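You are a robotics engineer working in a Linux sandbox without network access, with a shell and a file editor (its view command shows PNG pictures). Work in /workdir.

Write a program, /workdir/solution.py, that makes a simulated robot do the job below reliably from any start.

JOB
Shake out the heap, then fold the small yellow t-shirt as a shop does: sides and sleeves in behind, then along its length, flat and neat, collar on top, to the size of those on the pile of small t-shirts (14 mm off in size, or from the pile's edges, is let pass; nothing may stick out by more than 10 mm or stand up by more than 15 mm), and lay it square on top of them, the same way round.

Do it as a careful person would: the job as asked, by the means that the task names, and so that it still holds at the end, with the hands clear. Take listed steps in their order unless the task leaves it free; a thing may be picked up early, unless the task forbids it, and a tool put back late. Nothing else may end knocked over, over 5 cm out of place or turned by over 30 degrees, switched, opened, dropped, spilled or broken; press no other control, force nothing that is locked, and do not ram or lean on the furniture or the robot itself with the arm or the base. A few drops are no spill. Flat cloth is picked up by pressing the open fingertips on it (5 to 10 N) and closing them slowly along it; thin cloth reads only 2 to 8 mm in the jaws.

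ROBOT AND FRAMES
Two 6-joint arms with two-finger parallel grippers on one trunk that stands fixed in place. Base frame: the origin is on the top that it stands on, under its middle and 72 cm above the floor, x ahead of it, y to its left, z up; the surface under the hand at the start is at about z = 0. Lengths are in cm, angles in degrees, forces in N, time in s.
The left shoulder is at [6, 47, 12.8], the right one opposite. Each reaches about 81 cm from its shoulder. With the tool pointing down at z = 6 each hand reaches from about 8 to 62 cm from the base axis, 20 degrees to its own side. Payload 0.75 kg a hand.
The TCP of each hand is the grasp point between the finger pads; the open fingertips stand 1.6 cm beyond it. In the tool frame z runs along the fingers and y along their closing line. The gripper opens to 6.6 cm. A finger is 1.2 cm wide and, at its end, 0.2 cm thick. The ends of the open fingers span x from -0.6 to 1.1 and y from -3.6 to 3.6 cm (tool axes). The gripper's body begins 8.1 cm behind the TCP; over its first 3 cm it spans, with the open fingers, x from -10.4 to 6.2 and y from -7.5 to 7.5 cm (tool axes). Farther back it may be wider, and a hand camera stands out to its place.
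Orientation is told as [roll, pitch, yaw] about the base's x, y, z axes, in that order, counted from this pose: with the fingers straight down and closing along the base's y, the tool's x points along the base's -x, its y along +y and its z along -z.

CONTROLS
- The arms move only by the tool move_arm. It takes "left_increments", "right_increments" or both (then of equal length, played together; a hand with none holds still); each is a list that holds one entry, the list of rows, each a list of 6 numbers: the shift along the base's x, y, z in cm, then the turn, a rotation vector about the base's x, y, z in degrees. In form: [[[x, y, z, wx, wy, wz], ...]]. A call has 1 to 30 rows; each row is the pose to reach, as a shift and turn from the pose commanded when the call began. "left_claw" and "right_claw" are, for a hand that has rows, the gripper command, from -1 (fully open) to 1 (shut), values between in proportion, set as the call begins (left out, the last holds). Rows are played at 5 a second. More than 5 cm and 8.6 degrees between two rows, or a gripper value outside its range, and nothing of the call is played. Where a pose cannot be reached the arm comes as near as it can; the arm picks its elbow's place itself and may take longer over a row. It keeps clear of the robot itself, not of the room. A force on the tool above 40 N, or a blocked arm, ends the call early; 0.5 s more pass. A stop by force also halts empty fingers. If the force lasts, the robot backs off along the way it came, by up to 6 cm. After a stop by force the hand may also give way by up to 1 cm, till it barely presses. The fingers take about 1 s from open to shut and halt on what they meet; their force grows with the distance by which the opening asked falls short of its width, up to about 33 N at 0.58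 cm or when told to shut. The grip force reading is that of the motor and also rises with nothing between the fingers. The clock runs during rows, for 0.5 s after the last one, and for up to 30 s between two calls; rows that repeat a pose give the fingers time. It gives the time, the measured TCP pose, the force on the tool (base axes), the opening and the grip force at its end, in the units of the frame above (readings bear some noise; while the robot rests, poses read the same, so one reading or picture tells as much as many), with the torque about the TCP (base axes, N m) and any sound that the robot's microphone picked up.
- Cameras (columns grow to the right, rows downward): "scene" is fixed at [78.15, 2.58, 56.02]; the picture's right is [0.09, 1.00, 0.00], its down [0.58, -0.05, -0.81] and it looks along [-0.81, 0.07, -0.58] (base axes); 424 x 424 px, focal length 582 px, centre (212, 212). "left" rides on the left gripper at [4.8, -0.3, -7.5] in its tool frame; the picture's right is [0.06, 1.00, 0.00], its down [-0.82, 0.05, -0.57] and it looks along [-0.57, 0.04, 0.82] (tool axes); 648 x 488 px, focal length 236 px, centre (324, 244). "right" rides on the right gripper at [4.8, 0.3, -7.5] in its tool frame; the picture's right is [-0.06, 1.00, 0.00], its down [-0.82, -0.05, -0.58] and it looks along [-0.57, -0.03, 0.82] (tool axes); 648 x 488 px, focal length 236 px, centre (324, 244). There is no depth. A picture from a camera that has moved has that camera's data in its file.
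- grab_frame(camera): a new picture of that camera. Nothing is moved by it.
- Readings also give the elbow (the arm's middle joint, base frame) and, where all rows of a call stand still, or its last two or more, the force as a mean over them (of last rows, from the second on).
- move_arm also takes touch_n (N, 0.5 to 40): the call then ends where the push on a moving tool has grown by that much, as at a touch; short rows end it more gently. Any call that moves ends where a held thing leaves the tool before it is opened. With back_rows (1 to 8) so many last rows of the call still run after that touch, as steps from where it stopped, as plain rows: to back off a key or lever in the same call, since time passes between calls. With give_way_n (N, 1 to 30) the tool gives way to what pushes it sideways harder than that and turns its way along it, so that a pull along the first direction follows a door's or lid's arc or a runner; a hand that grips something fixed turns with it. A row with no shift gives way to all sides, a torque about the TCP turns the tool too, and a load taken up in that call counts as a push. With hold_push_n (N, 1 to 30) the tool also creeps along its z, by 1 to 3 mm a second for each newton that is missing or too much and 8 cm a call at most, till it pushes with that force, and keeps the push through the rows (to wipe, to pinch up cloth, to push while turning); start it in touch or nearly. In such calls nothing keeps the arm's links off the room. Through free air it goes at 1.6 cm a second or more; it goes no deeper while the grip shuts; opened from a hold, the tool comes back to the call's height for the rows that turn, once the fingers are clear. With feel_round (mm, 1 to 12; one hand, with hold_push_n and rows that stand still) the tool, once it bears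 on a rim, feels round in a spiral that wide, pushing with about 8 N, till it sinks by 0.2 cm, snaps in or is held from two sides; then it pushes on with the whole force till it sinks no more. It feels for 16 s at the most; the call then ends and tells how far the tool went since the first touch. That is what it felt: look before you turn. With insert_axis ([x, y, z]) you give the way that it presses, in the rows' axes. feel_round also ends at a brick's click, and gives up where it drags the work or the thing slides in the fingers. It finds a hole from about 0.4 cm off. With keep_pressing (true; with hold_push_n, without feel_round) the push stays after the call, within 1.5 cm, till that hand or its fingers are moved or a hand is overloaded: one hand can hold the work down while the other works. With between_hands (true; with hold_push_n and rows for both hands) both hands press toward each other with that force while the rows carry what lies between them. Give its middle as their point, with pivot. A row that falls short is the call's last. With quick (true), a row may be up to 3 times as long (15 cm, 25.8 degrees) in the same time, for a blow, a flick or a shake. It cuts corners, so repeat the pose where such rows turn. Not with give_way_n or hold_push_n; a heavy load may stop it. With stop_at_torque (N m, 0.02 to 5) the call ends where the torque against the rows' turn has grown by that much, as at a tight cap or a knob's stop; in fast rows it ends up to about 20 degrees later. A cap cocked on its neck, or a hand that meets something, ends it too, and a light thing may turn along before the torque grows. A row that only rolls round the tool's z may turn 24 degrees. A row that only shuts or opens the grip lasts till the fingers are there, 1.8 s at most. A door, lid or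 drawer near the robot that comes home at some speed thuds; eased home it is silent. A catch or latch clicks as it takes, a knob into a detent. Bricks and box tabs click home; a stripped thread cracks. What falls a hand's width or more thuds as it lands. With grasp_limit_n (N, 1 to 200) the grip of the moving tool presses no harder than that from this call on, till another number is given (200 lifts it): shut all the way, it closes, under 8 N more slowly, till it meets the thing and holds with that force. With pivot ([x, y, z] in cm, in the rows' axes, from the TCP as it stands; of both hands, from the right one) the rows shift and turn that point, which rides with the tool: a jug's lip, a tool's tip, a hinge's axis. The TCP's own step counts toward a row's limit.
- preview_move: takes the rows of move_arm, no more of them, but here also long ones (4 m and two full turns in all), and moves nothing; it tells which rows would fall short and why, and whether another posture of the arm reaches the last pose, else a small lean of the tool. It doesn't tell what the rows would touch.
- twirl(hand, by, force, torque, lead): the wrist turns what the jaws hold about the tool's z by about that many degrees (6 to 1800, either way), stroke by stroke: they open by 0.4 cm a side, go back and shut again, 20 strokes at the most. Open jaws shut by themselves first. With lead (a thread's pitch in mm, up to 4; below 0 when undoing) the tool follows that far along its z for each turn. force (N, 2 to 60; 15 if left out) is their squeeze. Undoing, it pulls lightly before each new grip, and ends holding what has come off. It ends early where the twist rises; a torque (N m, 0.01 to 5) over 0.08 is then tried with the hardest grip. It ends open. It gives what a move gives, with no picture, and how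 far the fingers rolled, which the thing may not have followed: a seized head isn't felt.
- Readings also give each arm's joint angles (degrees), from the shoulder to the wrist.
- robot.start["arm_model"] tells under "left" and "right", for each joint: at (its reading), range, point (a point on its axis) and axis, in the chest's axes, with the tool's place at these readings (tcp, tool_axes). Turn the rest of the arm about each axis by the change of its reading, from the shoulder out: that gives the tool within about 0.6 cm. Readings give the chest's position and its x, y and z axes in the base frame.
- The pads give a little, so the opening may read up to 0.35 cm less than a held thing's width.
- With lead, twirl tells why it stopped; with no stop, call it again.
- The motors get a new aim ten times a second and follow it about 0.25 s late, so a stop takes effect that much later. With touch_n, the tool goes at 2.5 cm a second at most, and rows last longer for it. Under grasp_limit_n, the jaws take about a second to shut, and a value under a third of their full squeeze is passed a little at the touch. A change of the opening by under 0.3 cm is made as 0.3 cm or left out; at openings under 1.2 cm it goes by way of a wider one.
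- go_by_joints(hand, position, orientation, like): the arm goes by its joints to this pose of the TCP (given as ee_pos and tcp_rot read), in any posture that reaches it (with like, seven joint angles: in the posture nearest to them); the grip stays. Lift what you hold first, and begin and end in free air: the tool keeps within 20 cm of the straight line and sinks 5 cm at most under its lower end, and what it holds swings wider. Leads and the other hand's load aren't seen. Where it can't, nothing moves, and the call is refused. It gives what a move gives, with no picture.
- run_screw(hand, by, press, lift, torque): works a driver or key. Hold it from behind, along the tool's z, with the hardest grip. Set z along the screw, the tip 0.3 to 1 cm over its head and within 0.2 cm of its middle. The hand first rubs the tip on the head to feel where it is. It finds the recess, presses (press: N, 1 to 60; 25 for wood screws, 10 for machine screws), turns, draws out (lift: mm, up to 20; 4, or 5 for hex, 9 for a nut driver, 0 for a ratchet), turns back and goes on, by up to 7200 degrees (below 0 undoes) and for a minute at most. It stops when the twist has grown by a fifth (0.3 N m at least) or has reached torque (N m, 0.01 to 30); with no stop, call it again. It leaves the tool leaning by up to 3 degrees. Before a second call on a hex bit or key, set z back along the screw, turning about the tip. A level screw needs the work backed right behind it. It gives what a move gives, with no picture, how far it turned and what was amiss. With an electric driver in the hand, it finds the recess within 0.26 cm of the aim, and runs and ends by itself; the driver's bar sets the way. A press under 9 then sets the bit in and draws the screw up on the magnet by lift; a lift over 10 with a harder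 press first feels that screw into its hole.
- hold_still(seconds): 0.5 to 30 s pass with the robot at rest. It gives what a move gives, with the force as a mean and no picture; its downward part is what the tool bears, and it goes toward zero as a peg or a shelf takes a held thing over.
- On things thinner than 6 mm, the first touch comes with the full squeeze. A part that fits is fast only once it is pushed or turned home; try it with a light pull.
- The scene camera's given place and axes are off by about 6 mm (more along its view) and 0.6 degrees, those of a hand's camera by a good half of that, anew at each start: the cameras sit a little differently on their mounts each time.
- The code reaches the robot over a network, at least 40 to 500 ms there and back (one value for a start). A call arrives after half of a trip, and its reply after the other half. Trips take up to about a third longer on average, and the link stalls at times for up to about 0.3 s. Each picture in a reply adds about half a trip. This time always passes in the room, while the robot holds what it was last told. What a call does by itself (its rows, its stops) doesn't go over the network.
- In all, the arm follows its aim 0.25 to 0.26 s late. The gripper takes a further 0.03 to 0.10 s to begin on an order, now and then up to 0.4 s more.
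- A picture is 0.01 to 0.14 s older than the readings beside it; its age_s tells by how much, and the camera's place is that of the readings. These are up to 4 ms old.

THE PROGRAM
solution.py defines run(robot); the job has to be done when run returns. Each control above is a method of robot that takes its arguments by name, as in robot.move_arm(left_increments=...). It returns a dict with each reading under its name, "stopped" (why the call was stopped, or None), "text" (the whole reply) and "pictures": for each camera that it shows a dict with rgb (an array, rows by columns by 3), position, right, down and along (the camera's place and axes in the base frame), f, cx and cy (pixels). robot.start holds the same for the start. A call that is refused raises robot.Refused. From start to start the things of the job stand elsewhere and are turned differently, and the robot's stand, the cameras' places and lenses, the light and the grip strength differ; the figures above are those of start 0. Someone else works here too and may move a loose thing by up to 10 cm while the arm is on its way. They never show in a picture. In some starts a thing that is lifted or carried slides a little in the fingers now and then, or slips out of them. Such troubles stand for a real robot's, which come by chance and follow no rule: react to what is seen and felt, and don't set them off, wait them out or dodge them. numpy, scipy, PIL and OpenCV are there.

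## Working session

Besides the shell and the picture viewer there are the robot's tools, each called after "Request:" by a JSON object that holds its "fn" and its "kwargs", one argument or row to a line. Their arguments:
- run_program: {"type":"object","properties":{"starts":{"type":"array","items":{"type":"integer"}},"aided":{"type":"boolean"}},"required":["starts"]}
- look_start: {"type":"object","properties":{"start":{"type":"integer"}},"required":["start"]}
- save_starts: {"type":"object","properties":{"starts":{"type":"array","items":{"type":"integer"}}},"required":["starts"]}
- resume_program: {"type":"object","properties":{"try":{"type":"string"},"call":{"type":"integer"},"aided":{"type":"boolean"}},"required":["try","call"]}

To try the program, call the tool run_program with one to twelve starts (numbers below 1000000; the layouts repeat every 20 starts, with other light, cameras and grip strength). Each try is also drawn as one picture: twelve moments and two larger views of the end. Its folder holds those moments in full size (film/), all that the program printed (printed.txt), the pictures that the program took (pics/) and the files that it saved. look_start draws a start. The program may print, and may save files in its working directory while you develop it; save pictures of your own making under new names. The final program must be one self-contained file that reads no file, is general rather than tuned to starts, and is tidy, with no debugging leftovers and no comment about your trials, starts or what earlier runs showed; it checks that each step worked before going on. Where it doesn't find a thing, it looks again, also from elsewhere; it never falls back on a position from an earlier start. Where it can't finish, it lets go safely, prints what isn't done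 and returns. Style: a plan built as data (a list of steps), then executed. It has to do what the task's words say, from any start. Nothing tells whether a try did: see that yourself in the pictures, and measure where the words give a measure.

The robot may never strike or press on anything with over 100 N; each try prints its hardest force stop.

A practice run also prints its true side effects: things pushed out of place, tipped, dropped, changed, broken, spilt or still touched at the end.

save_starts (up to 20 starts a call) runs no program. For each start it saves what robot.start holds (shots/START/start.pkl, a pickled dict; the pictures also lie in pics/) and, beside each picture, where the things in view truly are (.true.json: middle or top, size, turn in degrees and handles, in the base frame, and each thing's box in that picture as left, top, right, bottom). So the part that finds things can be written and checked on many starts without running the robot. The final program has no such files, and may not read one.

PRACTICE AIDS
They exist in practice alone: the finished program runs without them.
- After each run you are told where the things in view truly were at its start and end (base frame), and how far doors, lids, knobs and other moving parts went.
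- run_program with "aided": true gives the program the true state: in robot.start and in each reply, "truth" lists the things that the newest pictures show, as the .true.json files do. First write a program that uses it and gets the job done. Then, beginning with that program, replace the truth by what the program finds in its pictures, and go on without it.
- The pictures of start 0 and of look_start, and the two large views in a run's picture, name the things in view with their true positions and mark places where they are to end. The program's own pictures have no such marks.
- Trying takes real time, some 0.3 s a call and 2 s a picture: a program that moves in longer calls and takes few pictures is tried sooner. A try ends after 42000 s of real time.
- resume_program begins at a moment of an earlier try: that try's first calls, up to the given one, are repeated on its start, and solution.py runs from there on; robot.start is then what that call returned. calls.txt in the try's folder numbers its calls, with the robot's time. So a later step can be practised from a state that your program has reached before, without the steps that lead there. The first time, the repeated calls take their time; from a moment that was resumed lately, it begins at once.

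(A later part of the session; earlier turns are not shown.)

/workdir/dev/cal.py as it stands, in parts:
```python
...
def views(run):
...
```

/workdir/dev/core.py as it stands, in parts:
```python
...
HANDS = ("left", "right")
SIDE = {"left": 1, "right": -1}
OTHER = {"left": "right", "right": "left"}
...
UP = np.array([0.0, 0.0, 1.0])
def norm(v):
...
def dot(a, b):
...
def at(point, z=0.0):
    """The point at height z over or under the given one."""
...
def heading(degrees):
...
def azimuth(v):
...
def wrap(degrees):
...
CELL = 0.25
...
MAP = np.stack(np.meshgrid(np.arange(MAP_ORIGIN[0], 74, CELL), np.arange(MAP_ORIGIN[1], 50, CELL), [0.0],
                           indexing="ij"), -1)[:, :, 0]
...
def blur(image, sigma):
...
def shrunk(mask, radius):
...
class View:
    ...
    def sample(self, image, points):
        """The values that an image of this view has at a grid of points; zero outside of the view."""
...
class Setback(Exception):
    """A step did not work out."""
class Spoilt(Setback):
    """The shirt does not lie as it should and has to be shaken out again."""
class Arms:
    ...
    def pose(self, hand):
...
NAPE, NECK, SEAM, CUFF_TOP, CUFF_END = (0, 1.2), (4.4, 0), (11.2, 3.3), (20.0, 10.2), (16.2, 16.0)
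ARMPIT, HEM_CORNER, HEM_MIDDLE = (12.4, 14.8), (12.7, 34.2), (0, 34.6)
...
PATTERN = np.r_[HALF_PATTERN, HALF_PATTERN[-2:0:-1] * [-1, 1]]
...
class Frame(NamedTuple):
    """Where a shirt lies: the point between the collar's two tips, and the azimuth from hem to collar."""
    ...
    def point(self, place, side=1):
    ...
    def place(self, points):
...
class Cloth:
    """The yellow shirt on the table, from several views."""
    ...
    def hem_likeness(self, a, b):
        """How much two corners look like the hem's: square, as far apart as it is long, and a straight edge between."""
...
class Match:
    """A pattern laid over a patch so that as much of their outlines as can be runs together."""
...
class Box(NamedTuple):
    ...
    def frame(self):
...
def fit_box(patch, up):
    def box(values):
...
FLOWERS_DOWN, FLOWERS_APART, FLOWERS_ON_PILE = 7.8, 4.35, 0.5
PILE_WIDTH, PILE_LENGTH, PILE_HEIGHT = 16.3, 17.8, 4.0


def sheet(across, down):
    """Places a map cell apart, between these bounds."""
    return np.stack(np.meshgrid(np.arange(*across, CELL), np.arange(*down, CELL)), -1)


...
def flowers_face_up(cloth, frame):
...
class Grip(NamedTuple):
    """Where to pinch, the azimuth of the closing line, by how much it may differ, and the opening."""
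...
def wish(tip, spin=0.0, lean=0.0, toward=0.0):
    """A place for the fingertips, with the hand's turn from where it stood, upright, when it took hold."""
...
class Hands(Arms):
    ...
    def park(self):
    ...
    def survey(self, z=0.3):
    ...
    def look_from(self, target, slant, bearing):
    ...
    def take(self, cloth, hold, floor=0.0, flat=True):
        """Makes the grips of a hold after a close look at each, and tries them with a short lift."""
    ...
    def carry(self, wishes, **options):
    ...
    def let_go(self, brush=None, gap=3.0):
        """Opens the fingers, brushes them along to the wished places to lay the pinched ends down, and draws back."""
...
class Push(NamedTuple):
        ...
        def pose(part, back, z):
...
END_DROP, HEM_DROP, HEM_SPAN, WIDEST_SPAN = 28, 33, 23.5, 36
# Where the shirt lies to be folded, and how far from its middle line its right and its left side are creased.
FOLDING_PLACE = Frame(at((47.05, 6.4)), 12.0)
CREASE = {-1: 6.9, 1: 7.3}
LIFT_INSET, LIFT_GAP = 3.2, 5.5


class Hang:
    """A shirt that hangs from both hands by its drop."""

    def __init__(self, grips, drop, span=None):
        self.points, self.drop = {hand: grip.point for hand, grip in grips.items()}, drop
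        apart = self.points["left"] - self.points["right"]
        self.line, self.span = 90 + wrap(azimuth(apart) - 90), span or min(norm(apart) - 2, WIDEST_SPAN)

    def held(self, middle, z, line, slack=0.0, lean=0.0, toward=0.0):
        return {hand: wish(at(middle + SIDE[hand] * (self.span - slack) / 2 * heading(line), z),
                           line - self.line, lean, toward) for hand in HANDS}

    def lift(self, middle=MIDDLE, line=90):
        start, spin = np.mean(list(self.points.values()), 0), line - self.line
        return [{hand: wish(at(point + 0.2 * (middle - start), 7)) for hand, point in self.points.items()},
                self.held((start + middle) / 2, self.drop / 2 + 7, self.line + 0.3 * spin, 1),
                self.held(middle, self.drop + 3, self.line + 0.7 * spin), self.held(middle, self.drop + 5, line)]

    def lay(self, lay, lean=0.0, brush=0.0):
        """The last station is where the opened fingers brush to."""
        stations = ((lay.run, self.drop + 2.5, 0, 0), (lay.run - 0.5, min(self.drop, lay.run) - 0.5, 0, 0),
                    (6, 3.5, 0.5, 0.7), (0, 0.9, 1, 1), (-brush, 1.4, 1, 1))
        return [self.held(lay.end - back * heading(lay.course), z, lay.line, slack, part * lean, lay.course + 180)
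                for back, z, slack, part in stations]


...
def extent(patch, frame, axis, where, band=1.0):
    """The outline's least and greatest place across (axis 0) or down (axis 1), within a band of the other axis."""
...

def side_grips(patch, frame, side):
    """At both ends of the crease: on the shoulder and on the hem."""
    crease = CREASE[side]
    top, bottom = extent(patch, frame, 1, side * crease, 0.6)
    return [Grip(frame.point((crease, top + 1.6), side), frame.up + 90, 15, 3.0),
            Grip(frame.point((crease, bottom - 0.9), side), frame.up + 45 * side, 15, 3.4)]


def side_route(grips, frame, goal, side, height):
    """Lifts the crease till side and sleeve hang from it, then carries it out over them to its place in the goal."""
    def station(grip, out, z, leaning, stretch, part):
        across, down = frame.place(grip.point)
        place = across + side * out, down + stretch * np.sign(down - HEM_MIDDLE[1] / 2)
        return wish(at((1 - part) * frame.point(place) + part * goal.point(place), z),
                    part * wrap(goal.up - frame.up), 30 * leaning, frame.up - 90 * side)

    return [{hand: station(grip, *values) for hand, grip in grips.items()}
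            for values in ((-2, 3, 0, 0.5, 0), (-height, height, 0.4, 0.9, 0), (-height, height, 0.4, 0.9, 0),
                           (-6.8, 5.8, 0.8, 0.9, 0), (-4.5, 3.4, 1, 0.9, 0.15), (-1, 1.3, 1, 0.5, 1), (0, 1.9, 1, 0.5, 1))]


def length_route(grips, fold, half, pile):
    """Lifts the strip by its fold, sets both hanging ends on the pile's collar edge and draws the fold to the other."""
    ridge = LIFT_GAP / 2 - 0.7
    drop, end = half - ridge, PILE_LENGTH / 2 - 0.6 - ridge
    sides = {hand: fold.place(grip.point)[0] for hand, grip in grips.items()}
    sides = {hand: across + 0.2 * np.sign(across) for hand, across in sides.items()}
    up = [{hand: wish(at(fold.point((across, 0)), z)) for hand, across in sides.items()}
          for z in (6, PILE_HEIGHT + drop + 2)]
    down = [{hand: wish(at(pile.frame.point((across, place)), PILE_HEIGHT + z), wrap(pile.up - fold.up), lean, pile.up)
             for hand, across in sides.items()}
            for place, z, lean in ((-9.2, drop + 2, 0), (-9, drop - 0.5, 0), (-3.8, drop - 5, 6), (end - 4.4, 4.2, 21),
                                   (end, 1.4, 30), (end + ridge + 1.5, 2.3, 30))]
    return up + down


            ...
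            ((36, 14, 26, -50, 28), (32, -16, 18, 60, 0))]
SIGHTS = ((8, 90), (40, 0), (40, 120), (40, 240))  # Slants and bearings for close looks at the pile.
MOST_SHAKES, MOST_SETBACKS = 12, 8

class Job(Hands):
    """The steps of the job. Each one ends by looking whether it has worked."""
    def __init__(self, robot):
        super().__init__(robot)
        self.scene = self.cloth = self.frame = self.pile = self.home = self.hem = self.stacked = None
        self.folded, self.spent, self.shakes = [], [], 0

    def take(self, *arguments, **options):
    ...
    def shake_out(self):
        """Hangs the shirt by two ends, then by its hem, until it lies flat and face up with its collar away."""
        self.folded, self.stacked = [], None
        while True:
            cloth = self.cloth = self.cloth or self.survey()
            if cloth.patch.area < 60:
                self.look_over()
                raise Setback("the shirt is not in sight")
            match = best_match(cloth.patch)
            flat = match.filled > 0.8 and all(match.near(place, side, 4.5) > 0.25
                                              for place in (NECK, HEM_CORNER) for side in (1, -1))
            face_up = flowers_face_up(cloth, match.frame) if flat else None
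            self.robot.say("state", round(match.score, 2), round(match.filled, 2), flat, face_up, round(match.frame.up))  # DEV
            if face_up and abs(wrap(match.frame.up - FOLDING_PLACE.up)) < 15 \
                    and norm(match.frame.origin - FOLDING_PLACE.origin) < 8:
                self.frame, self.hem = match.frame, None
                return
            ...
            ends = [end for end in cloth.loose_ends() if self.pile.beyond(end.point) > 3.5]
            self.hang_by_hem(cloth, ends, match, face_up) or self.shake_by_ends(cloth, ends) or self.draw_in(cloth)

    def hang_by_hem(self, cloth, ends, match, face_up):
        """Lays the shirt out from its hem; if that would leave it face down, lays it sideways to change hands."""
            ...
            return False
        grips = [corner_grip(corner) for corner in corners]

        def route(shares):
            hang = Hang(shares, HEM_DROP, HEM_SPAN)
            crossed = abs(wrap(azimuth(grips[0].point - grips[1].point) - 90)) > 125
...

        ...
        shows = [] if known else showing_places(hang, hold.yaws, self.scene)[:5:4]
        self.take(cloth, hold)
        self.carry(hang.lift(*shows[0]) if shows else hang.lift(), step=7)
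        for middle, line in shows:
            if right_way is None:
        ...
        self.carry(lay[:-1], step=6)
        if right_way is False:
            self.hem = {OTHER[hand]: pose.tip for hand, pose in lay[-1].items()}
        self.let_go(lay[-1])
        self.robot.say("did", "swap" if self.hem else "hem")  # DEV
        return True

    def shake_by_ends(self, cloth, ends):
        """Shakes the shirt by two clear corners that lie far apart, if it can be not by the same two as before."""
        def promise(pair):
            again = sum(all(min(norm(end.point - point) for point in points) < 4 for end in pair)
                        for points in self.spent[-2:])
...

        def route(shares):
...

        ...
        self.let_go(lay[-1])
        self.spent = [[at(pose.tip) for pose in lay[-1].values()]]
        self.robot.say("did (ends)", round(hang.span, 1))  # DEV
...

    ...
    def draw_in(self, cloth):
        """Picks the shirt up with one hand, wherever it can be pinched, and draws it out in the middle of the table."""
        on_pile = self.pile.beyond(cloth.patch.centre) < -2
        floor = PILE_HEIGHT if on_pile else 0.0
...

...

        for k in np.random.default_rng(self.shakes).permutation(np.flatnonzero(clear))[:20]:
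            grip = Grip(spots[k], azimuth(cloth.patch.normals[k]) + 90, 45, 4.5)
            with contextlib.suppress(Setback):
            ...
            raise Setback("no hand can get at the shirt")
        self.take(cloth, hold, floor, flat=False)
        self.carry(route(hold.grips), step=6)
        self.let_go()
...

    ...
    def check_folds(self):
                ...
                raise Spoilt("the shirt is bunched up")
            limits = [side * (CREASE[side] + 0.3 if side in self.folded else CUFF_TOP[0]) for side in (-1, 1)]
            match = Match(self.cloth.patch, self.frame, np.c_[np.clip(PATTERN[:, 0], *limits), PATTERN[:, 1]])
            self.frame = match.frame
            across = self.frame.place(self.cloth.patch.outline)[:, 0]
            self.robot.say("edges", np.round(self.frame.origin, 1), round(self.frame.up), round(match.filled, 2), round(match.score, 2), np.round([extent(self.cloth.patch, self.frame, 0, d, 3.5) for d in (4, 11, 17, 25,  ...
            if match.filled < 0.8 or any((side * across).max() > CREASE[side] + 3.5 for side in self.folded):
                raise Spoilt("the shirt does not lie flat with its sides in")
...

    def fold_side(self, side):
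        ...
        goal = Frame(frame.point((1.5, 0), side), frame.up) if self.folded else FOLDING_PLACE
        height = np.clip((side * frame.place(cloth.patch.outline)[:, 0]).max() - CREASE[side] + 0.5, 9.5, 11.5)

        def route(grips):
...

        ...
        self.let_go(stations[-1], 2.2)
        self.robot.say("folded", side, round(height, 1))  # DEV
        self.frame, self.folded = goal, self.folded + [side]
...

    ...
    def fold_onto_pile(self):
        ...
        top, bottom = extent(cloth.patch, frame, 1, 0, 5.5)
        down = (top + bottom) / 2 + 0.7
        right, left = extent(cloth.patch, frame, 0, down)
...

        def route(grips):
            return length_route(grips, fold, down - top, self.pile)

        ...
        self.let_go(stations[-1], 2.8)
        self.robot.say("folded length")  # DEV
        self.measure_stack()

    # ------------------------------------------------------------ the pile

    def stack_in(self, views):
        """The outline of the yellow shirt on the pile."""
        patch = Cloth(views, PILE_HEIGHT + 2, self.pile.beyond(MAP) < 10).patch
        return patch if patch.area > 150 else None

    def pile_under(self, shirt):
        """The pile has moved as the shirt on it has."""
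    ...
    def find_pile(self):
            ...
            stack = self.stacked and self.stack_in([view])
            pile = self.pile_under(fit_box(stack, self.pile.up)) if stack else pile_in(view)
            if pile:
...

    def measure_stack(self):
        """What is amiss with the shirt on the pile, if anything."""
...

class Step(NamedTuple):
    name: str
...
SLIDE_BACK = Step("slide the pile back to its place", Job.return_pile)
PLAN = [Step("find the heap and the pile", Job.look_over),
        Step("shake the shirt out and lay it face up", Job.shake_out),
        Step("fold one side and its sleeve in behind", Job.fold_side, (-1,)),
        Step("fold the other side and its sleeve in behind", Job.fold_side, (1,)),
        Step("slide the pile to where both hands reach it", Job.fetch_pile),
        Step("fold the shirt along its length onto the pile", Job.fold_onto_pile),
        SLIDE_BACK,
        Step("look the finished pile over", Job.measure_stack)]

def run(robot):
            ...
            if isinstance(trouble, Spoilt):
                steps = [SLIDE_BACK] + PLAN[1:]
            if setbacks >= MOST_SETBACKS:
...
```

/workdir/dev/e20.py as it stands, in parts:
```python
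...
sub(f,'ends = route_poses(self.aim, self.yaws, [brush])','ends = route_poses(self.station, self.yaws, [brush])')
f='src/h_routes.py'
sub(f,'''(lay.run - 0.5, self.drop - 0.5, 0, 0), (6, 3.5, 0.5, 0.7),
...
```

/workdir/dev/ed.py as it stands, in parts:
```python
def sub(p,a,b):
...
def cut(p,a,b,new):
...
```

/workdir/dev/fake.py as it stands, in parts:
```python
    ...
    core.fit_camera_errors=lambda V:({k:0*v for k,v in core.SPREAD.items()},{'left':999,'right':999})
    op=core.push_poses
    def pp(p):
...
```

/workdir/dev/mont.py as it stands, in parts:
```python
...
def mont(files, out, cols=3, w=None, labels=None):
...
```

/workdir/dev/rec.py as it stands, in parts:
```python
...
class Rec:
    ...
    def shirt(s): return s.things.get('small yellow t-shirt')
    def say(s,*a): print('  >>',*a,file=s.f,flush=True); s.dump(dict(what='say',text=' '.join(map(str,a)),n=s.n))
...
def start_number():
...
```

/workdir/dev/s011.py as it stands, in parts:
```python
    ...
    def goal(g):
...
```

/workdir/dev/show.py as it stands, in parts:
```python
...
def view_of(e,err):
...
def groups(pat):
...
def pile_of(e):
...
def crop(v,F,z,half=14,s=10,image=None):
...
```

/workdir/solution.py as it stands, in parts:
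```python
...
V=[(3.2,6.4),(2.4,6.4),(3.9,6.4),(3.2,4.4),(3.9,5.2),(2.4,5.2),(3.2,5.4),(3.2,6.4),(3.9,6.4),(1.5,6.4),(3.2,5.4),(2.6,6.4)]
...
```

```bash
cd /workdir; cat > dev/t27.py <<'E'
"""height map of the package from flow between rectified views"""
from show import *
ims=[];labs=[]; Z=6
def heights(V,box):
    grid=box.frame.point(np.stack(np.meshgrid(np.arange(12,-12,-.125),np.arange(-12,12,.125)),-1))+Z*UP
    def tex(v):
        l=v.sample(v.light,grid); return np.uint8(np.clip(128+1200*(blur(l,1)-blur(l,6)),0,255))
    sl=lambda v:(box.frame.place(grid)-box.frame.place(v.place))*[-1,1]/(v.place[2]-Z)
    H=[]
    for v in V[1:]:
        d=sl(v)-sl(V[0])
        if norm(d).mean()<.2: continue
        fl=cv2.DISOpticalFlow_create(2).calc(tex(V[0]),tex(v),None)*.125
        H.append(Z+dot(fl,d)/dot(d,d))
    return H,shrunk(V[0].sample(V[0].yellow|V[0].petal,grid)>.5,4)
for name,n,who,E,err,said in groups(sys.argv[1]):
    if 'fold_onto_pile/measure' in who and name.split('.')[1] in sys.argv[2:]:
        P=pile_of(E[0]); V=[view_of(e,err) for e in E]; H,m=heights(V,P); m=binary_fill_holes(m); M=np.median(H,0)
        print(name,E[0]['things']['small yellow t-shirt']['top_z'],[np.round(np.percentile(h[m],[50,98]),1).tolist() for h in H+[M]])
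        ims.append(cv2.resize(crop(V[0],P.frame,Z,12,8),(288,288))); labs.append(name)
        for h in (H+[M]*3)[:3]+[M]: ims.append(cv2.resize(cv2.applyColorMap(np.uint8(np.clip((h-4)/5,0,1)*255*m),cv2.COLORMAP_JET),(288,288))); labs.append('')
mont(ims,'/workdir/view/a.jpg',5,260,labs)
E
OMP_NUM_THREADS=1 python dev/t27.py 012 41 44 50 53 54 43
```

```text
12.41 7.4 [[6.4, 7.2], [6.5, 7.2], [6.4, 7.2], [6.4, 7.2]]
12.43 10.7 [[7.5, 9.6], [4.0, 6.7], [6.0, 7.3], [6.1, 7.2]]
12.44 8.2 [[6.3, 7.4], [6.6, 7.9], [6.5, 7.6], [6.5, 7.6]]
12.50 7.6 [[6.4, 7.2], [6.3, 7.2], [6.5, 7.4], [6.4, 7.2]]
12.53 7.4 [[6.8, 7.5], [6.5, 7.2], [6.6, 7.4]]
12.54 7.9 [[6.9, 8.0], [6.7, 8.1], [7.1, 8.3], [6.9, 8.1]]
```

View /workdir/view/a.jpg

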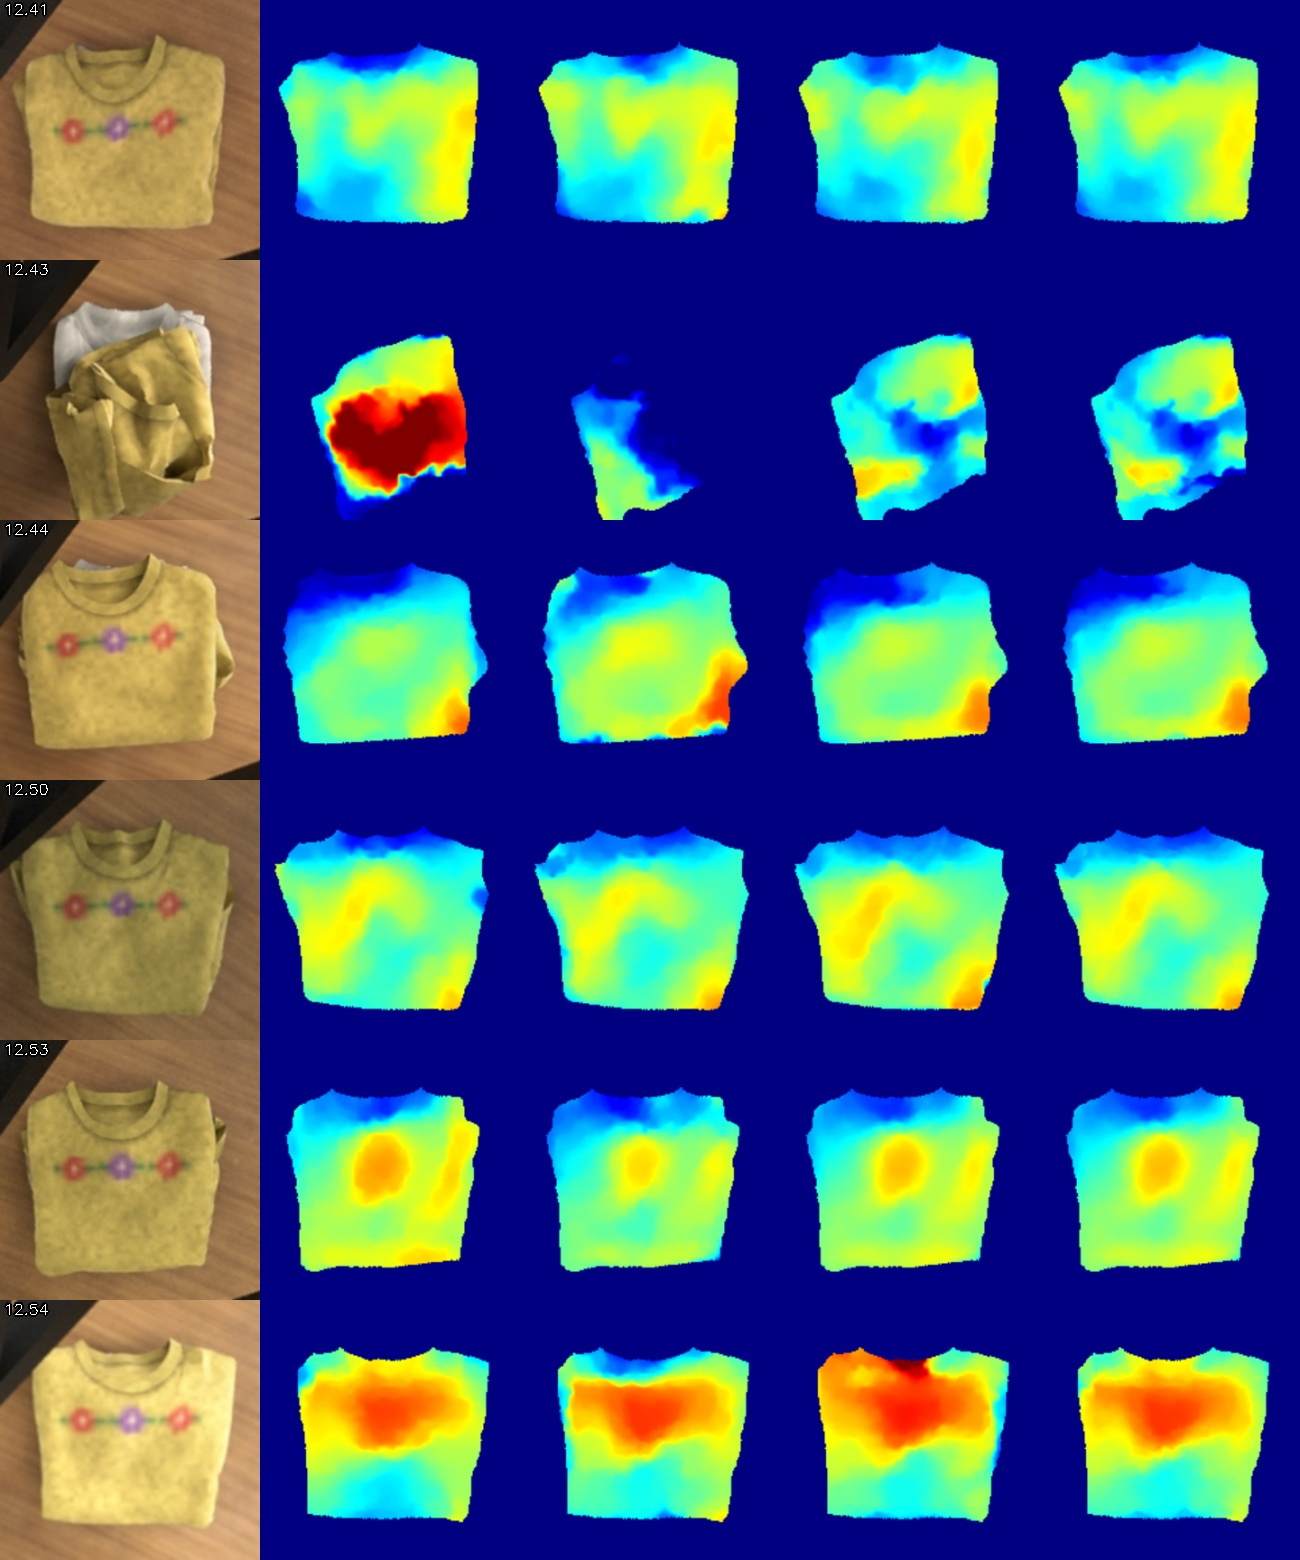

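```bash
cd /workdir; cat > dev/e22.py <<'E'
from ed import *
f='src/e_find.py'
sub(f,'''def sheet(across, down):
    """Places a map cell apart, between these bounds."""
    return np.stack(np.meshgrid(np.arange(*across, CELL), np.arange(*down, CELL)), -1)
''','''def sheet(across, down, pace=CELL):
    """Evenly spaced places between these bounds."""
    return np.stack(np.meshgrid(np.arange(*across, pace), np.arange(*down, pace)), -1)
''')
sub(f,'PILE_WIDTH, PILE_LENGTH, PILE_HEIGHT = 16.3, 17.8, 4.0\n','PILE_WIDTH, PILE_LENGTH, PILE_HEIGHT, STACK_HEIGHT = 16.3, 17.8, 4.0, 6.0\nMOST_OFF, MOST_OUT, MOST_UP, BLUR = 1.4, 1.0, 1.5, 0.3  # What the job lets pass, and how unsure a measure is.\n')
s=open('/workdir/'+f).read()+'''

def surface(views, frame):
    """The heights of the yellow cloth that the first view shows, from how its grain is shifted in the others."""
    places = sheet((-12, 12), (-12, 12), CELL / 2)
    grid = frame.point(places) + STACK_HEIGHT * UP
    lights = [view.sample(view.light, grid) for view in views]
    grains = [np.uint8(np.clip(128 + 1200 * (blur(light, 1) - blur(light, 6)), 0, 255)) for light in lights]
    slants = [(places - frame.place(view.place)) / (view.place[2] - STACK_HEIGHT) for view in views]
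    flow = cv2.DISOpticalFlow_create(cv2.DISOPTICAL_FLOW_PRESET_MEDIUM)
    rises = [CELL / 2 * dot(flow.calc(grains[0], grain, None), parallax) / dot(parallax, parallax)
             for grain, parallax in zip(grains, slants - slants[0]) if norm(parallax).min() > 0.15]
    inside = shrunk(views[0].sample(views[0].yellow, grid) > 0.5, 5)
    return STACK_HEIGHT + (np.median(rises, 0)[inside] if rises and inside.any() else np.zeros(1))


def edge_reach(cloth, pile, direction):
    """How far the cloth's edge lies from the pile's middle, at most and mostly, seen from as near over it as can be."""
    found = []
    for view, sight in zip(cloth.views, cloth.sights):
        reach = (sight.outline - pile.centre)[sight.in_sight & (sight.normals @ direction > 0.5)] @ direction
        if len(reach) > 12:
            aside = (view.place - pile.centre) @ direction - reach.max()
            found.append((reach.max(), np.median(reach), 1 / (3 + abs(aside)) ** 3))
    if not found:
        raise Spoilt("the shirt is not on the pile")
    return np.average(np.array(found)[:, :2], 0, np.array(found)[:, 2])


def faults(cloth, pile):
    """What is amiss with the folded shirt on the pile, in words."""
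    (top, _), left, bottom, right = (edge_reach(cloth, pile, heading(pile.up + 90 * k)) for k in range(4))
    offs = np.array([[left[0], right[0]], [top, bottom[0]]]) - [[pile.width / 2], [pile.length / 2]]
    heights = surface(cloth.views, pile.frame)
    measures = [("is {:.0f} mm off in size", abs(offs.sum(1)).max(), MOST_OFF),
                ("is {:.0f} mm off the pile's edge", abs(offs).max(), MOST_OFF),
                ("sticks out by {:.0f} mm", max(most - mostly for most, mostly in (left, bottom, right)), MOST_OUT),
                ("stands up by {:.0f} mm", np.percentile(heights, 99.5) - np.median(heights), MOST_UP)]
    found = [words.format(10 * value) for words, value, most in measures if value > most + BLUR]
    if not flowers_face_up(cloth, Frame(pile.frame.point((0, -pile.length / 2)), pile.up)):
        found.append("does not show its front")
    faults.note = np.round(offs, 1).tolist(), [round(m[1], 1) for m in measures], np.round(np.percentile(heights, [50, 99.5]), 1)  # DEV
    return found
'''
open('/workdir/'+f,'w').write(s)

f='src/h_routes.py'
cut(f,'# Where the shirt lies to be folded','class Hang:','''FOLDING_PLACE = Frame(at((47.05, 6.4)), 12.0)
# How far from the middle line the right (-1) and the left (1) side are creased, at the collar and at the hem.
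# The creases run together, so that the lower half stays hidden behind the upper one.
CREASES = {-1: (6.1, 5.4), 1: (6.7, 5.2)}
LIFT_INSET, LIFT_GAP, UPPER_HALF = 1.6, 6.5, 18.5


''')
cut(f,'def side_grips','def length_route','''def crease(side, down):
    return np.interp(down, [0, HEM_MIDDLE[1]], CREASES[side])


def side_grips(patch, frame, side):
    """At both ends of the crease: on the shoulder and on the hem."""
    shoulder, hem = CREASES[side]
    top, bottom = extent(patch, frame, 1, side * shoulder, 0.6)[0], extent(patch, frame, 1, side * hem, 0.6)[1]
    return [Grip(frame.point((shoulder, top + 1.7), side), frame.up + 90, 15, 3.0),
            Grip(frame.point((hem, bottom - 1.0), side), frame.up + 45 * side, 15, 3.4)]


def side_route(grips, frame, goal, side):
    """Lifts the crease till side and sleeve hang from it, then carries it out over them to its place in the goal."""
    def wishes(grip):
        across, down = frame.place(grip.point)
        height = np.interp(down, [0, HEM_MIDDLE[1]], SIDE_LIFTS[side])
        for out, z, leaning, stretch, part in ((-2, 3, 0, 0.5, 0), *[(-height, height, 0.4, 0.9, 0)] * 2,
                                               (-6.8, 5.8, 0.8, 0.9, 0), (-4.5, 3.4, 1, 0.9, 0.15),
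                                               (-1, 1.3, 1, 0.5, 1), (0, 1.9, 1, 0.5, 1)):
            place = across + side * out, down + stretch * np.sign(down - HEM_MIDDLE[1] / 2)
            yield wish(at((1 - part) * frame.point(place) + part * goal.point(place), z),
                       part * wrap(goal.up - frame.up), 30 * leaning, frame.up - 90 * side)

    return [dict(zip(grips, station)) for station in zip(*map(wishes, grips.values()))]


''')
sub(f,'LIFT_INSET, LIFT_GAP, UPPER','SIDE_LIFTS = {-1: (13.3, 10.0), 1: (12.3, 9.0)}\nLIFT_INSET, LIFT_GAP, UPPER')
sub(f,'def length_route(grips, fold, half, pile):','def length_route(grips, fold, pile):')
sub(f,'drop, end = half - ridge','drop, end = UPPER_HALF - ridge')
sub(f,'((-9.2, drop + 2, 0), (-9, drop - 0.5, 0), (-3.8, drop - 5, 6),','((-9.2, drop + 1.5, 0), (-8.8, drop - 1.8, 0), (-3.8, drop - 5.8, 6),')
sub(f,'for z in (6, PILE_HEIGHT + drop + 2)]','for z in (6, PILE_HEIGHT + drop + 1.5)]')

f='src/i_job.py'
sub(f,'''SIGHTS = ((8, 90), (40, 0), (40, 120), (40, 240))  # Slants and bearings for close looks at the pile.
MOST_SHAKES, MOST_SETBACKS = 12, 8''','''# Slants and bearings for close looks at the pile: from over its middle, and from over each of its corners.
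SIGHTS = ((8, 90), (25, 45), (25, 135), (25, 225), (25, 315))
MOST_SHAKES, MOST_LAYINGS, MOST_SETBACKS = 30, 3, 16''')
sub(f,'self.folded, self.spent, self.shakes = [], [], 0','self.folded, self.spent = [], []\n        self.shakes = self.hem_shakes = self.layings = 0')
sub(f,'self.folded, self.stacked = [], None\n','self.folded, self.hem_shakes = [], 0\n')
sub(f,'''            self.hang_by_hem(cloth, ends, match, face_up) or self.shake_by_ends(cloth, ends) or self.draw_in(cloth)
''','''            hems = self.likely_hems(cloth, ends, match, face_up) if len(ends) > 1 and self.hem_shakes < 3 else []
            if not any(self.hang_by_hem(cloth, *hem) for hem in hems):
                self.hem, self.hem_shakes = None, 0
                if not self.shake_by_ends(cloth, ends):
                    self.draw_in(cloth)
''')
cut(f,'    def hang_by_hem','        grips = [corner_grip','''    def likely_hems(self, cloth, ends, match, face_up):
        """Pairs of corners that may be the hem's, and whether the first of them is known to be the left hand's."""
        matched = {hand: match.frame.point(HEM_CORNER, SIDE[hand] * (-1 if face_up is False else 1)) for hand in HANDS}
        for places, known in filter(None, [face_up is not None and (matched, True), self.hem,
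                                           match.score > 0.36 and (matched, False)]):
            corners = [min(ends, key=lambda end: norm(end.point - places[hand]) - 3 * end.worth) for hand in HANDS]
            if all(norm(corner.point - places[hand]) < 4 for hand, corner in zip(HANDS, corners)):
                yield corners, known
        corners = max(itertools.combinations(ends, 2), key=lambda pair: cloth.hem_likeness(*pair))
        if cloth.hem_likeness(*corners) > 0.25:
            yield corners, False

    def hang_by_hem(self, cloth, corners, known):
        """Lays the shirt out from its hem; if that would leave it face down, lays it sideways to change hands."""
''')
sub(f,'''        self.take(cloth, hold)
        self.carry(hang.lift(*shows[0])''','''        self.take(cloth, hold)
        self.hem, self.hem_shakes = None, self.hem_shakes + 1
        self.carry(hang.lift(*shows[0])''')
sub(f,'''        if right_way is False:
            self.hem = {OTHER[hand]: pose.tip for hand, pose in lay[-1].items()}
        self.let_go(lay[-1])
        self.robot.say("did", "swap" if self.hem else "hem")  # DEV
''','''        self.let_go(lay[-1])
        self.hem = ({OTHER[hand] if right_way is False else hand: at(pose.tip) for hand, pose in lay[-1].items()},
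                    right_way is not None)
        self.robot.say("did", "swap" if right_way is False else "hem")  # DEV
''')
sub(f,'''"""Shakes the shirt by two clear corners that lie far apart, if it can be not by the same two as before."""''','''"""Shakes the shirt by two clear corners that lie far apart, at best by one that hung low the time before."""''')
cut(f,'            again = sum(','        def route(shares):\n            return Hang(shares, END','''            fresh = any(all(norm(end.point - point) > 12 for point in self.spent) for end in pair)
            return norm(pair[0].point - pair[1].point) * np.prod([min(end.worth, 0.45) for end in pair]) * (0.6 + fresh)

''')
sub(f,'self.spent = [[at(pose.tip) for pose in lay[-1].values()]]','self.spent = [at(pose.tip) for pose in lay[-1].values()]')
cut(f,'        on_pile = self.pile.beyond(cloth.patch.centre)','        def route(shares):\n            return [{hand: wish(tip)','''        cloth = Cloth(cloth.views, 3.0)
        spots = MAP[cloth.patch.depth > 2]
        beyond = self.pile.beyond(spots)

''')
sub(f,'''permutation(np.flatnonzero(clear))[:20]:
            grip = Grip(spots[k], azimuth(cloth.patch.normals[k]) + 90, 45, 4.5)''','''permutation(np.flatnonzero(abs(beyond - 1) > 4))[:20]:
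            grip = Grip(spots[k], 0, 90, 4.5)''')
sub(f,'''        self.take(cloth, hold, floor, flat=False)
''','''        floor = PILE_HEIGHT if beyond[k] < 0 else 0.0
        self.take(Cloth(cloth.views, floor + 2), hold, floor, flat=False)
''')
sub(f,'''            limits = [side * (CREASE[side] + 0.3 if side in self.folded else CUFF_TOP[0]) for side in (-1, 1)]
            match = Match(self.cloth.patch, self.frame, np.c_[np.clip(PATTERN[:, 0], *limits), PATTERN[:, 1]])
            self.frame = match.frame
            across = self.frame.place(self.cloth.patch.outline)[:, 0]
''','''            across, down = PATTERN.T
            limits = [side * (crease(side, down) + 0.7 if side in self.folded else CUFF_TOP[0]) for side in (-1, 1)]
            match = Match(self.cloth.patch, self.frame, np.c_[np.clip(across, *limits), down])
            self.frame = match.frame
            across, down = self.frame.place(self.cloth.patch.outline).T
''')
sub(f,'any((side * across).max() > CREASE[side] + 3.5 for side in self.folded)','any((side * across - crease(side, down)).max() > 4.5 for side in self.folded)')
sub(f,'''        height = np.clip((side * frame.place(cloth.patch.outline)[:, 0]).max() - CREASE[side] + 0.5, 9.5, 11.5)
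''','')
sub(f,'side_route(grips, frame, goal, side, height)','side_route(grips, frame, goal, side)')
sub(f,'self.robot.say("folded", side, round(height, 1))','self.robot.say("folded", side)')
sub(f,'down = (top + bottom) / 2 + 0.7','down = (top + bottom - HEM_MIDDLE[1]) / 2 + UPPER_HALF')
sub(f,'length_route(grips, fold, down - top, self.pile)','length_route(grips, fold, self.pile)')
sub(f,'''        self.robot.say("folded length")  # DEV
        self.measure_stack()
''','''        self.robot.say("folded length", round(top, 1), round(bottom, 1), round(left - right, 1))  # DEV
        self.layings += 1
        if (amiss := self.measure_stack()) and self.layings < MOST_LAYINGS:
            raise Spoilt(amiss)
''')
cut(f,'    def stack_in','    def pile_under','''    def stack_in(self, views):
        """The yellow shirt on the pile."""
        cloth = Cloth(views, STACK_HEIGHT, self.pile.beyond(MAP) < 10)
        return cloth if cloth.sights[0].area > 150 else None

''')
sub(f,'fit_box(stack, self.pile.up)','fit_box(stack.patch, self.pile.up)')
cut(f,'    def measure_stack','class Step','''    def clear_pile(self):
        """Takes the shirt away if it has come to lie on the pile or against it."""
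        self.stacked = None
        for _ in range(3):
            self.cloth = self.survey()
            if not (self.pile.beyond(self.cloth.patch.outline) < 0.5).any():
                return
            self.draw_in(self.cloth)
        raise Setback("the shirt is still on the pile")

    def measure_stack(self):
        """What is amiss with the shirt on the pile, if anything."""
        self.park()
        stack = self.stack_in([self.look_from(at(self.pile.centre, STACK_HEIGHT), slant, self.pile.up + bearing)
                               for slant, bearing in SIGHTS])
        self.park()
        if not stack:
            raise Spoilt("the shirt is not on the pile")
        self.stacked = fit_box(stack.sights[0], self.pile.up), self.pile
        found = faults(stack, self.pile)
        self.robot.say("box", *faults.note, "top", self.robot.shirt and self.robot.shirt["top_z"], found)  # DEV
        return found and "the folded shirt " + " and ".join(found)

    def report(self):
        amiss = self.measure_stack()
        print(f"Not done: {amiss}" if amiss else "The shirt lies folded on the pile.")


''')
sub(f,'Step("look the finished pile over", Job.measure_stack)]','Step("look the finished pile over", Job.report)]\nSTART_OVER = [Step("take the shirt off the pile", Job.clear_pile), SLIDE_BACK, *PLAN[1:]]')
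sub(f,'steps = [SLIDE_BACK] + PLAN[1:]','steps = list(START_OVER)')
sub(f,'self.robot.shirt["top_z"])  # DEV\n            if match','self.robot.shirt and self.robot.shirt["top_z"])  # DEV\n            if match')
E
cd dev; python e22.py; cd ..; cat > solution.py <<'E'
import sys; sys.path.insert(0,'/workdir/dev')
import core, time, traceback
from rec import Rec, start_number
STARTS=[61,62,65,68,69,70,71,77,78,60,66,67]
A={-1:(6.1,5.4),1:(6.7,5.2)}; B={-1:(6.3,4.8),1:(6.9,4.6)}; C={-1:(6.0,6.0),1:(6.5,5.8)}
V=[(A,1.3),(A,2.0),(B,1.3),(B,2.0),(C,1.3),(C,2.0),(A,1.6),(B,1.6),(C,1.6),(A,1.6),(B,1.6),(C,1.6)]
def run(robot):
    R=Rec(robot,limit=100); n=start_number(); k=STARTS.index(n) if n in STARTS else n%12
    core.CREASES,core.LIFT_INSET=V[k]; R.say('variant',V[k])
    try: core.run(R)
    except TimeoutError: R.say('timeout')
    except Exception: R.say('crash',traceback.format_exc())
E
sed -i 's/^    op=core.push_poses/    core.MOST_LAYINGS=int(os.environ.get("ML",1))\n    op=core.push_poses/' dev/fake.py; time dev/dry.sh 61 62 65 68 69 70 71 77 78 60 66 67; grep -h 'box' /tmp/f_start61/trace.txt
```

```text
== 61 variant ({-1: (6.1, 5.4), 1: (6.7, 5.2)}, 1.3);facing None [30.  6.  0.] 110;facing None [36.  0.  0.] 90;did hem;facing False [30.  6.  0.] 110;did swap;did hem;folded -1;folded 1;push right [ 29. -18.] 23 risk 0.41;pinched [0.4, 0.4] [19, -27];folded length 0.0 34.7 12.8;push right [ 27.6 -42.1] -17 risk 0.41;
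== 62 variant ({-1: (6.1, 5.4), 1: (6.7, 5.2)}, 2.0);facing None [30.  6.  0.] 90;facing None [30. 12.  0.] 90;did hem;facing False [30.  6.  0.] 90;did swap;did hem;folded -1;folded 1;push right [ 29. -19.] 20 risk 0.22;pinched [0.4, 0.4] [28, 37];folded length 0.2 34.7 12.6;push right [ 33.8 -41.1] 15 risk 0.22;push right [ 33.8 -41.1] 15 risk 0.11;setback slide the no hand can slide the pile;setback slide the no hand can slide the pile;setback slide the no hand can slide the pile;setback slide the no hand can slide the pile;setback slide the no hand can slide the pile;setback slide the no hand can slide the pile;setback slide the no hand can slide the pile;setback slide the no hand can slide the pile;setback slide the no hand can slide the pile;setback slide the no hand can slide the pile;setback slide the no hand can slide the pile;setback slide the no hand can slide the pile;setback slide the no hand can slide the pile;setback slide the no hand can slide the pile;setback slide the no hand can slide the pile;setback slide the no hand can slide the pile;setback slide the no hand can slide the pile;
== 65 variant ({-1: (6.3, 4.8), 1: (6.9, 4.6)}, 1.3);facing None [30.  6.  0.] 90;facing None [36. 12.  0.] 90;did hem;facing False [30.  6.  0.] 90;did swap;did hem;folded -1;folded 1;push right [ 27. -17.] 32 risk 0.99;pinched [0.4, 0.4] [19, -27];folded length 0.0 34.8 12.3;push right [ 28.9 -29. ] 32 risk 1.01;
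== 68 variant ({-1: (6.3, 4.8), 1: (6.9, 4.6)}, 2.0);facing None [30.  6.  0.] 110;facing None [30.  0.  0.] 110;did hem;facing False [30.  6.  0.] 110;did swap;did hem;folded -1;folded 1;push right [ 30. -17.] 12 risk 0.53;pinched [0.4, 0.4] [28, -27];folded length 0.0 34.7 12.2;push right [ 30.1 -40.9] 12 risk 0.52;
== 69 variant ({-1: (6.0, 6.0), 1: (6.5, 5.8)}, 1.3);facing None [30.  6.  0.] 110;facing None [36.  6.  0.] 110;did hem;facing False [30.  6.  0.] 110;did swap;did hem;folded -1;folded 1;push right [ 31. -15.] 3 risk 1.02;pinched [0.4, 0.4] [19, -27];folded length 0.0 34.7 13.5;push right [ 31.1 -24.8] -37 risk 1.02;
== 70 variant ({-1: (6.0, 6.0), 1: (6.5, 5.8)}, 2.0);facing None [30.  6.  0.] 90;facing None [24.  0.  0.] 90;did hem;facing True [30.  6.  0.] 90;did hem;folded -1;folded 1;push right [ 29. -17.] 32 risk 0.4;pinched [0.4, 0.4] [28, -19];folded length -0.0 34.6 13.3;push right [ 36.2 -32.7] 37 risk 0.43;
== 71 variant ({-1: (6.1, 5.4), 1: (6.7, 5.2)}, 1.6);facing None [30.  6.  0.] 90;facing None [30.  0.  0.] 90;did hem;facing True [30.  6.  0.] 90;did hem;folded -1;folded 1;push right [ 33. -16.] 14 risk 0.48;pinched [0.4, 0.4] [28, -19];folded length -0.0 34.7 12.8;push right [ 36.9 -30.6] -6 risk 0.47;
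== 77 variant ({-1: (6.3, 4.8), 1: (6.9, 4.6)}, 1.6);facing None [30.  6.  0.] 90;facing None [30. 12.  0.] 90;did hem;facing False [30.  6.  0.] 90;did swap;did hem;folded -1;folded 1;push right [ 34. -13.] 8 risk 0.77;pinched [0.4, 0.4] [28, -19];folded length 0.1 34.6 12.5;push right [ 35.3 -25.9] -32 risk 0.77;
== 78 variant ({-1: (6.0, 6.0), 1: (6.5, 5.8)}, 1.6);facing None [30.  6.  0.] 110;facing None [36.  0.  0.] 110;did hem;facing True [30.  6.  0.] 110;did hem;folded -1;folded 1;push right [ 29. -18.] 21 risk 0.5;pinched [0.4, 0.4] [19, -27];folded length 0.0 34.7 13.3;push right [ 34.7 -31.8] 1 risk 0.49;
== 60 variant ({-1: (6.1, 5.4), 1: (6.7, 5.2)}, 1.6);facing None [30.  6.  0.] 90;facing None [30.  0.  0.] 90;did hem;facing False [30.  6.  0.] 90;did swap;did hem;folded -1;folded 1;push right [ 31. -15.] 3 risk 0.52;pinched [0.4, 0.4] [19, -27];folded length -0.0 34.6 13.0;push right [ 29.  -26.8] -22 risk 0.53;
== 66 variant ({-1: (6.3, 4.8), 1: (6.9, 4.6)}, 1.6);facing None [30.  6.  0.] 90;facing None [36. 12.  0.] 90;did hem;facing True [30.  6.  0.] 90;did hem;folded -1;folded 1;push right [ 28. -18.] 26 risk 0.87;pinched [0.4, 0.4] [28, -19];folded length 0.0 34.7 12.7;push right [ 30.  -31.6] 31 risk 0.88;
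== 67 variant ({-1: (6.0, 6.0), 1: (6.5, 5.8)}, 1.6);facing None [24.  6.  0.] 110;facing None [30.  6.  0.] 110;did hem;facing True [24.  6.  0.] 110;did hem;folded -1;folded 1;push right [ 29. -19.] 18 risk 1.16;pinched [0.4, 0.4] [19, -27];folded length 0.0 34.7 13.1;push right [ 25.7 -41.2] 18 risk 1.15;
Not done: the folded shirt is 25 mm off in size and is 33 mm off the pile's edge
61 t 185 off [ 2.9 -1.   2. ]
Could not slide the pile back to its place: no hand can slide the pile
Could not slide the pile back to its place: no hand can slide the pile
Could not slide the pile back to its place: no hand can slide the pile
Could not slide the pile back to its place: no hand can slide the pile
Could not slide the pile back to its place: no hand can slide the pile
Could not slide the pile back to its place: no hand can slide the pile
Could not slide the pile back to its place: no hand can slide the pile
Could not slide the pile back to its place: no hand can slide the pile
Could not slide the pile back to its place: no hand can slide the pile
Could not slide the pile back to its place: no hand can slide the pile
Could not slide the pile back to its place: no hand can slide the pile
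Could not slide the pile back to its place: no hand can slide the pile
Could not slide the pile back to its place: no hand can slide the pile
Could not slide the pile back to its place: no hand can slide the pile
Could not slide the pile back to its place: no hand can slide the pile
Could not slide the pile back to its place: no hand can slide the pile
Not done: slide the pile back to its place; look the finished pile over
Could not slide the pile back to its place: no hand can slide the pile
Not done: slide the pile back to its place
62 t 265 off [-7.2 -1.6  2. ]
Not done: the folded shirt is 22 mm off in size and is 32 mm off the pile's edge
65 t 179 off [2.6 2.1 2. ]
Not done: the folded shirt is 23 mm off in size and is 29 mm off the pile's edge
68 t 182 off [3.2 1.  2. ]
Not done: the folded shirt is 26 mm off in size and is 34 mm off the pile's edge
69 t 186 off [ 2.2 -1.9  2. ]
Not done: the folded shirt is 24 mm off in size and is 30 mm off the pile's edge
70 t 162 off [2.4 1.6 2. ]
Not done: the folded shirt is 25 mm off in size and is 32 mm off the pile's edge
71 t 164 off [ 3.2 -0.6  2. ]
Not done: the folded shirt is 22 mm off in size and is 40 mm off the pile's edge
77 t 190 off [ 2.5 -1.9  2. ]
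Not done: the folded shirt is 26 mm off in size and is 34 mm off the pile's edge
78 t 163 off [ 3.4 -0.2  2. ]
Not done: the folded shirt is 27 mm off in size and is 34 mm off the pile's edge
60 t 186 off [ 2.8 -1.2  2. ]
Not done: the folded shirt is 25 mm off in size and is 23 mm off the pile's edge
66 t 162 off [2.7 1.6 2. ]
Not done: the folded shirt is 36 mm off the pile's edge
67 t 163 off [2.8 1.4 2. ]
  >> box [[-1.3, -1.2], [3.3, -2.8]] [np.float64(2.4), np.float64(3.3), np.float64(0.7), np.float64(0.1)] [5.  5.2] top 6.2 ['is 24 mm off in size', "is 33 mm off the pile's edge"]
  >> box [[-1.3, -1.2], [3.3, -2.9]] [np.float64(2.5), np.float64(3.3), np.float64(0.6), np.float64(0.2)] [5.  5.2] top 6.2 ['is 25 mm off in size', "is 33 mm off the pile's edge"]
real	1m19.408s
user	1m59.097s
sys	0m2.404s
```

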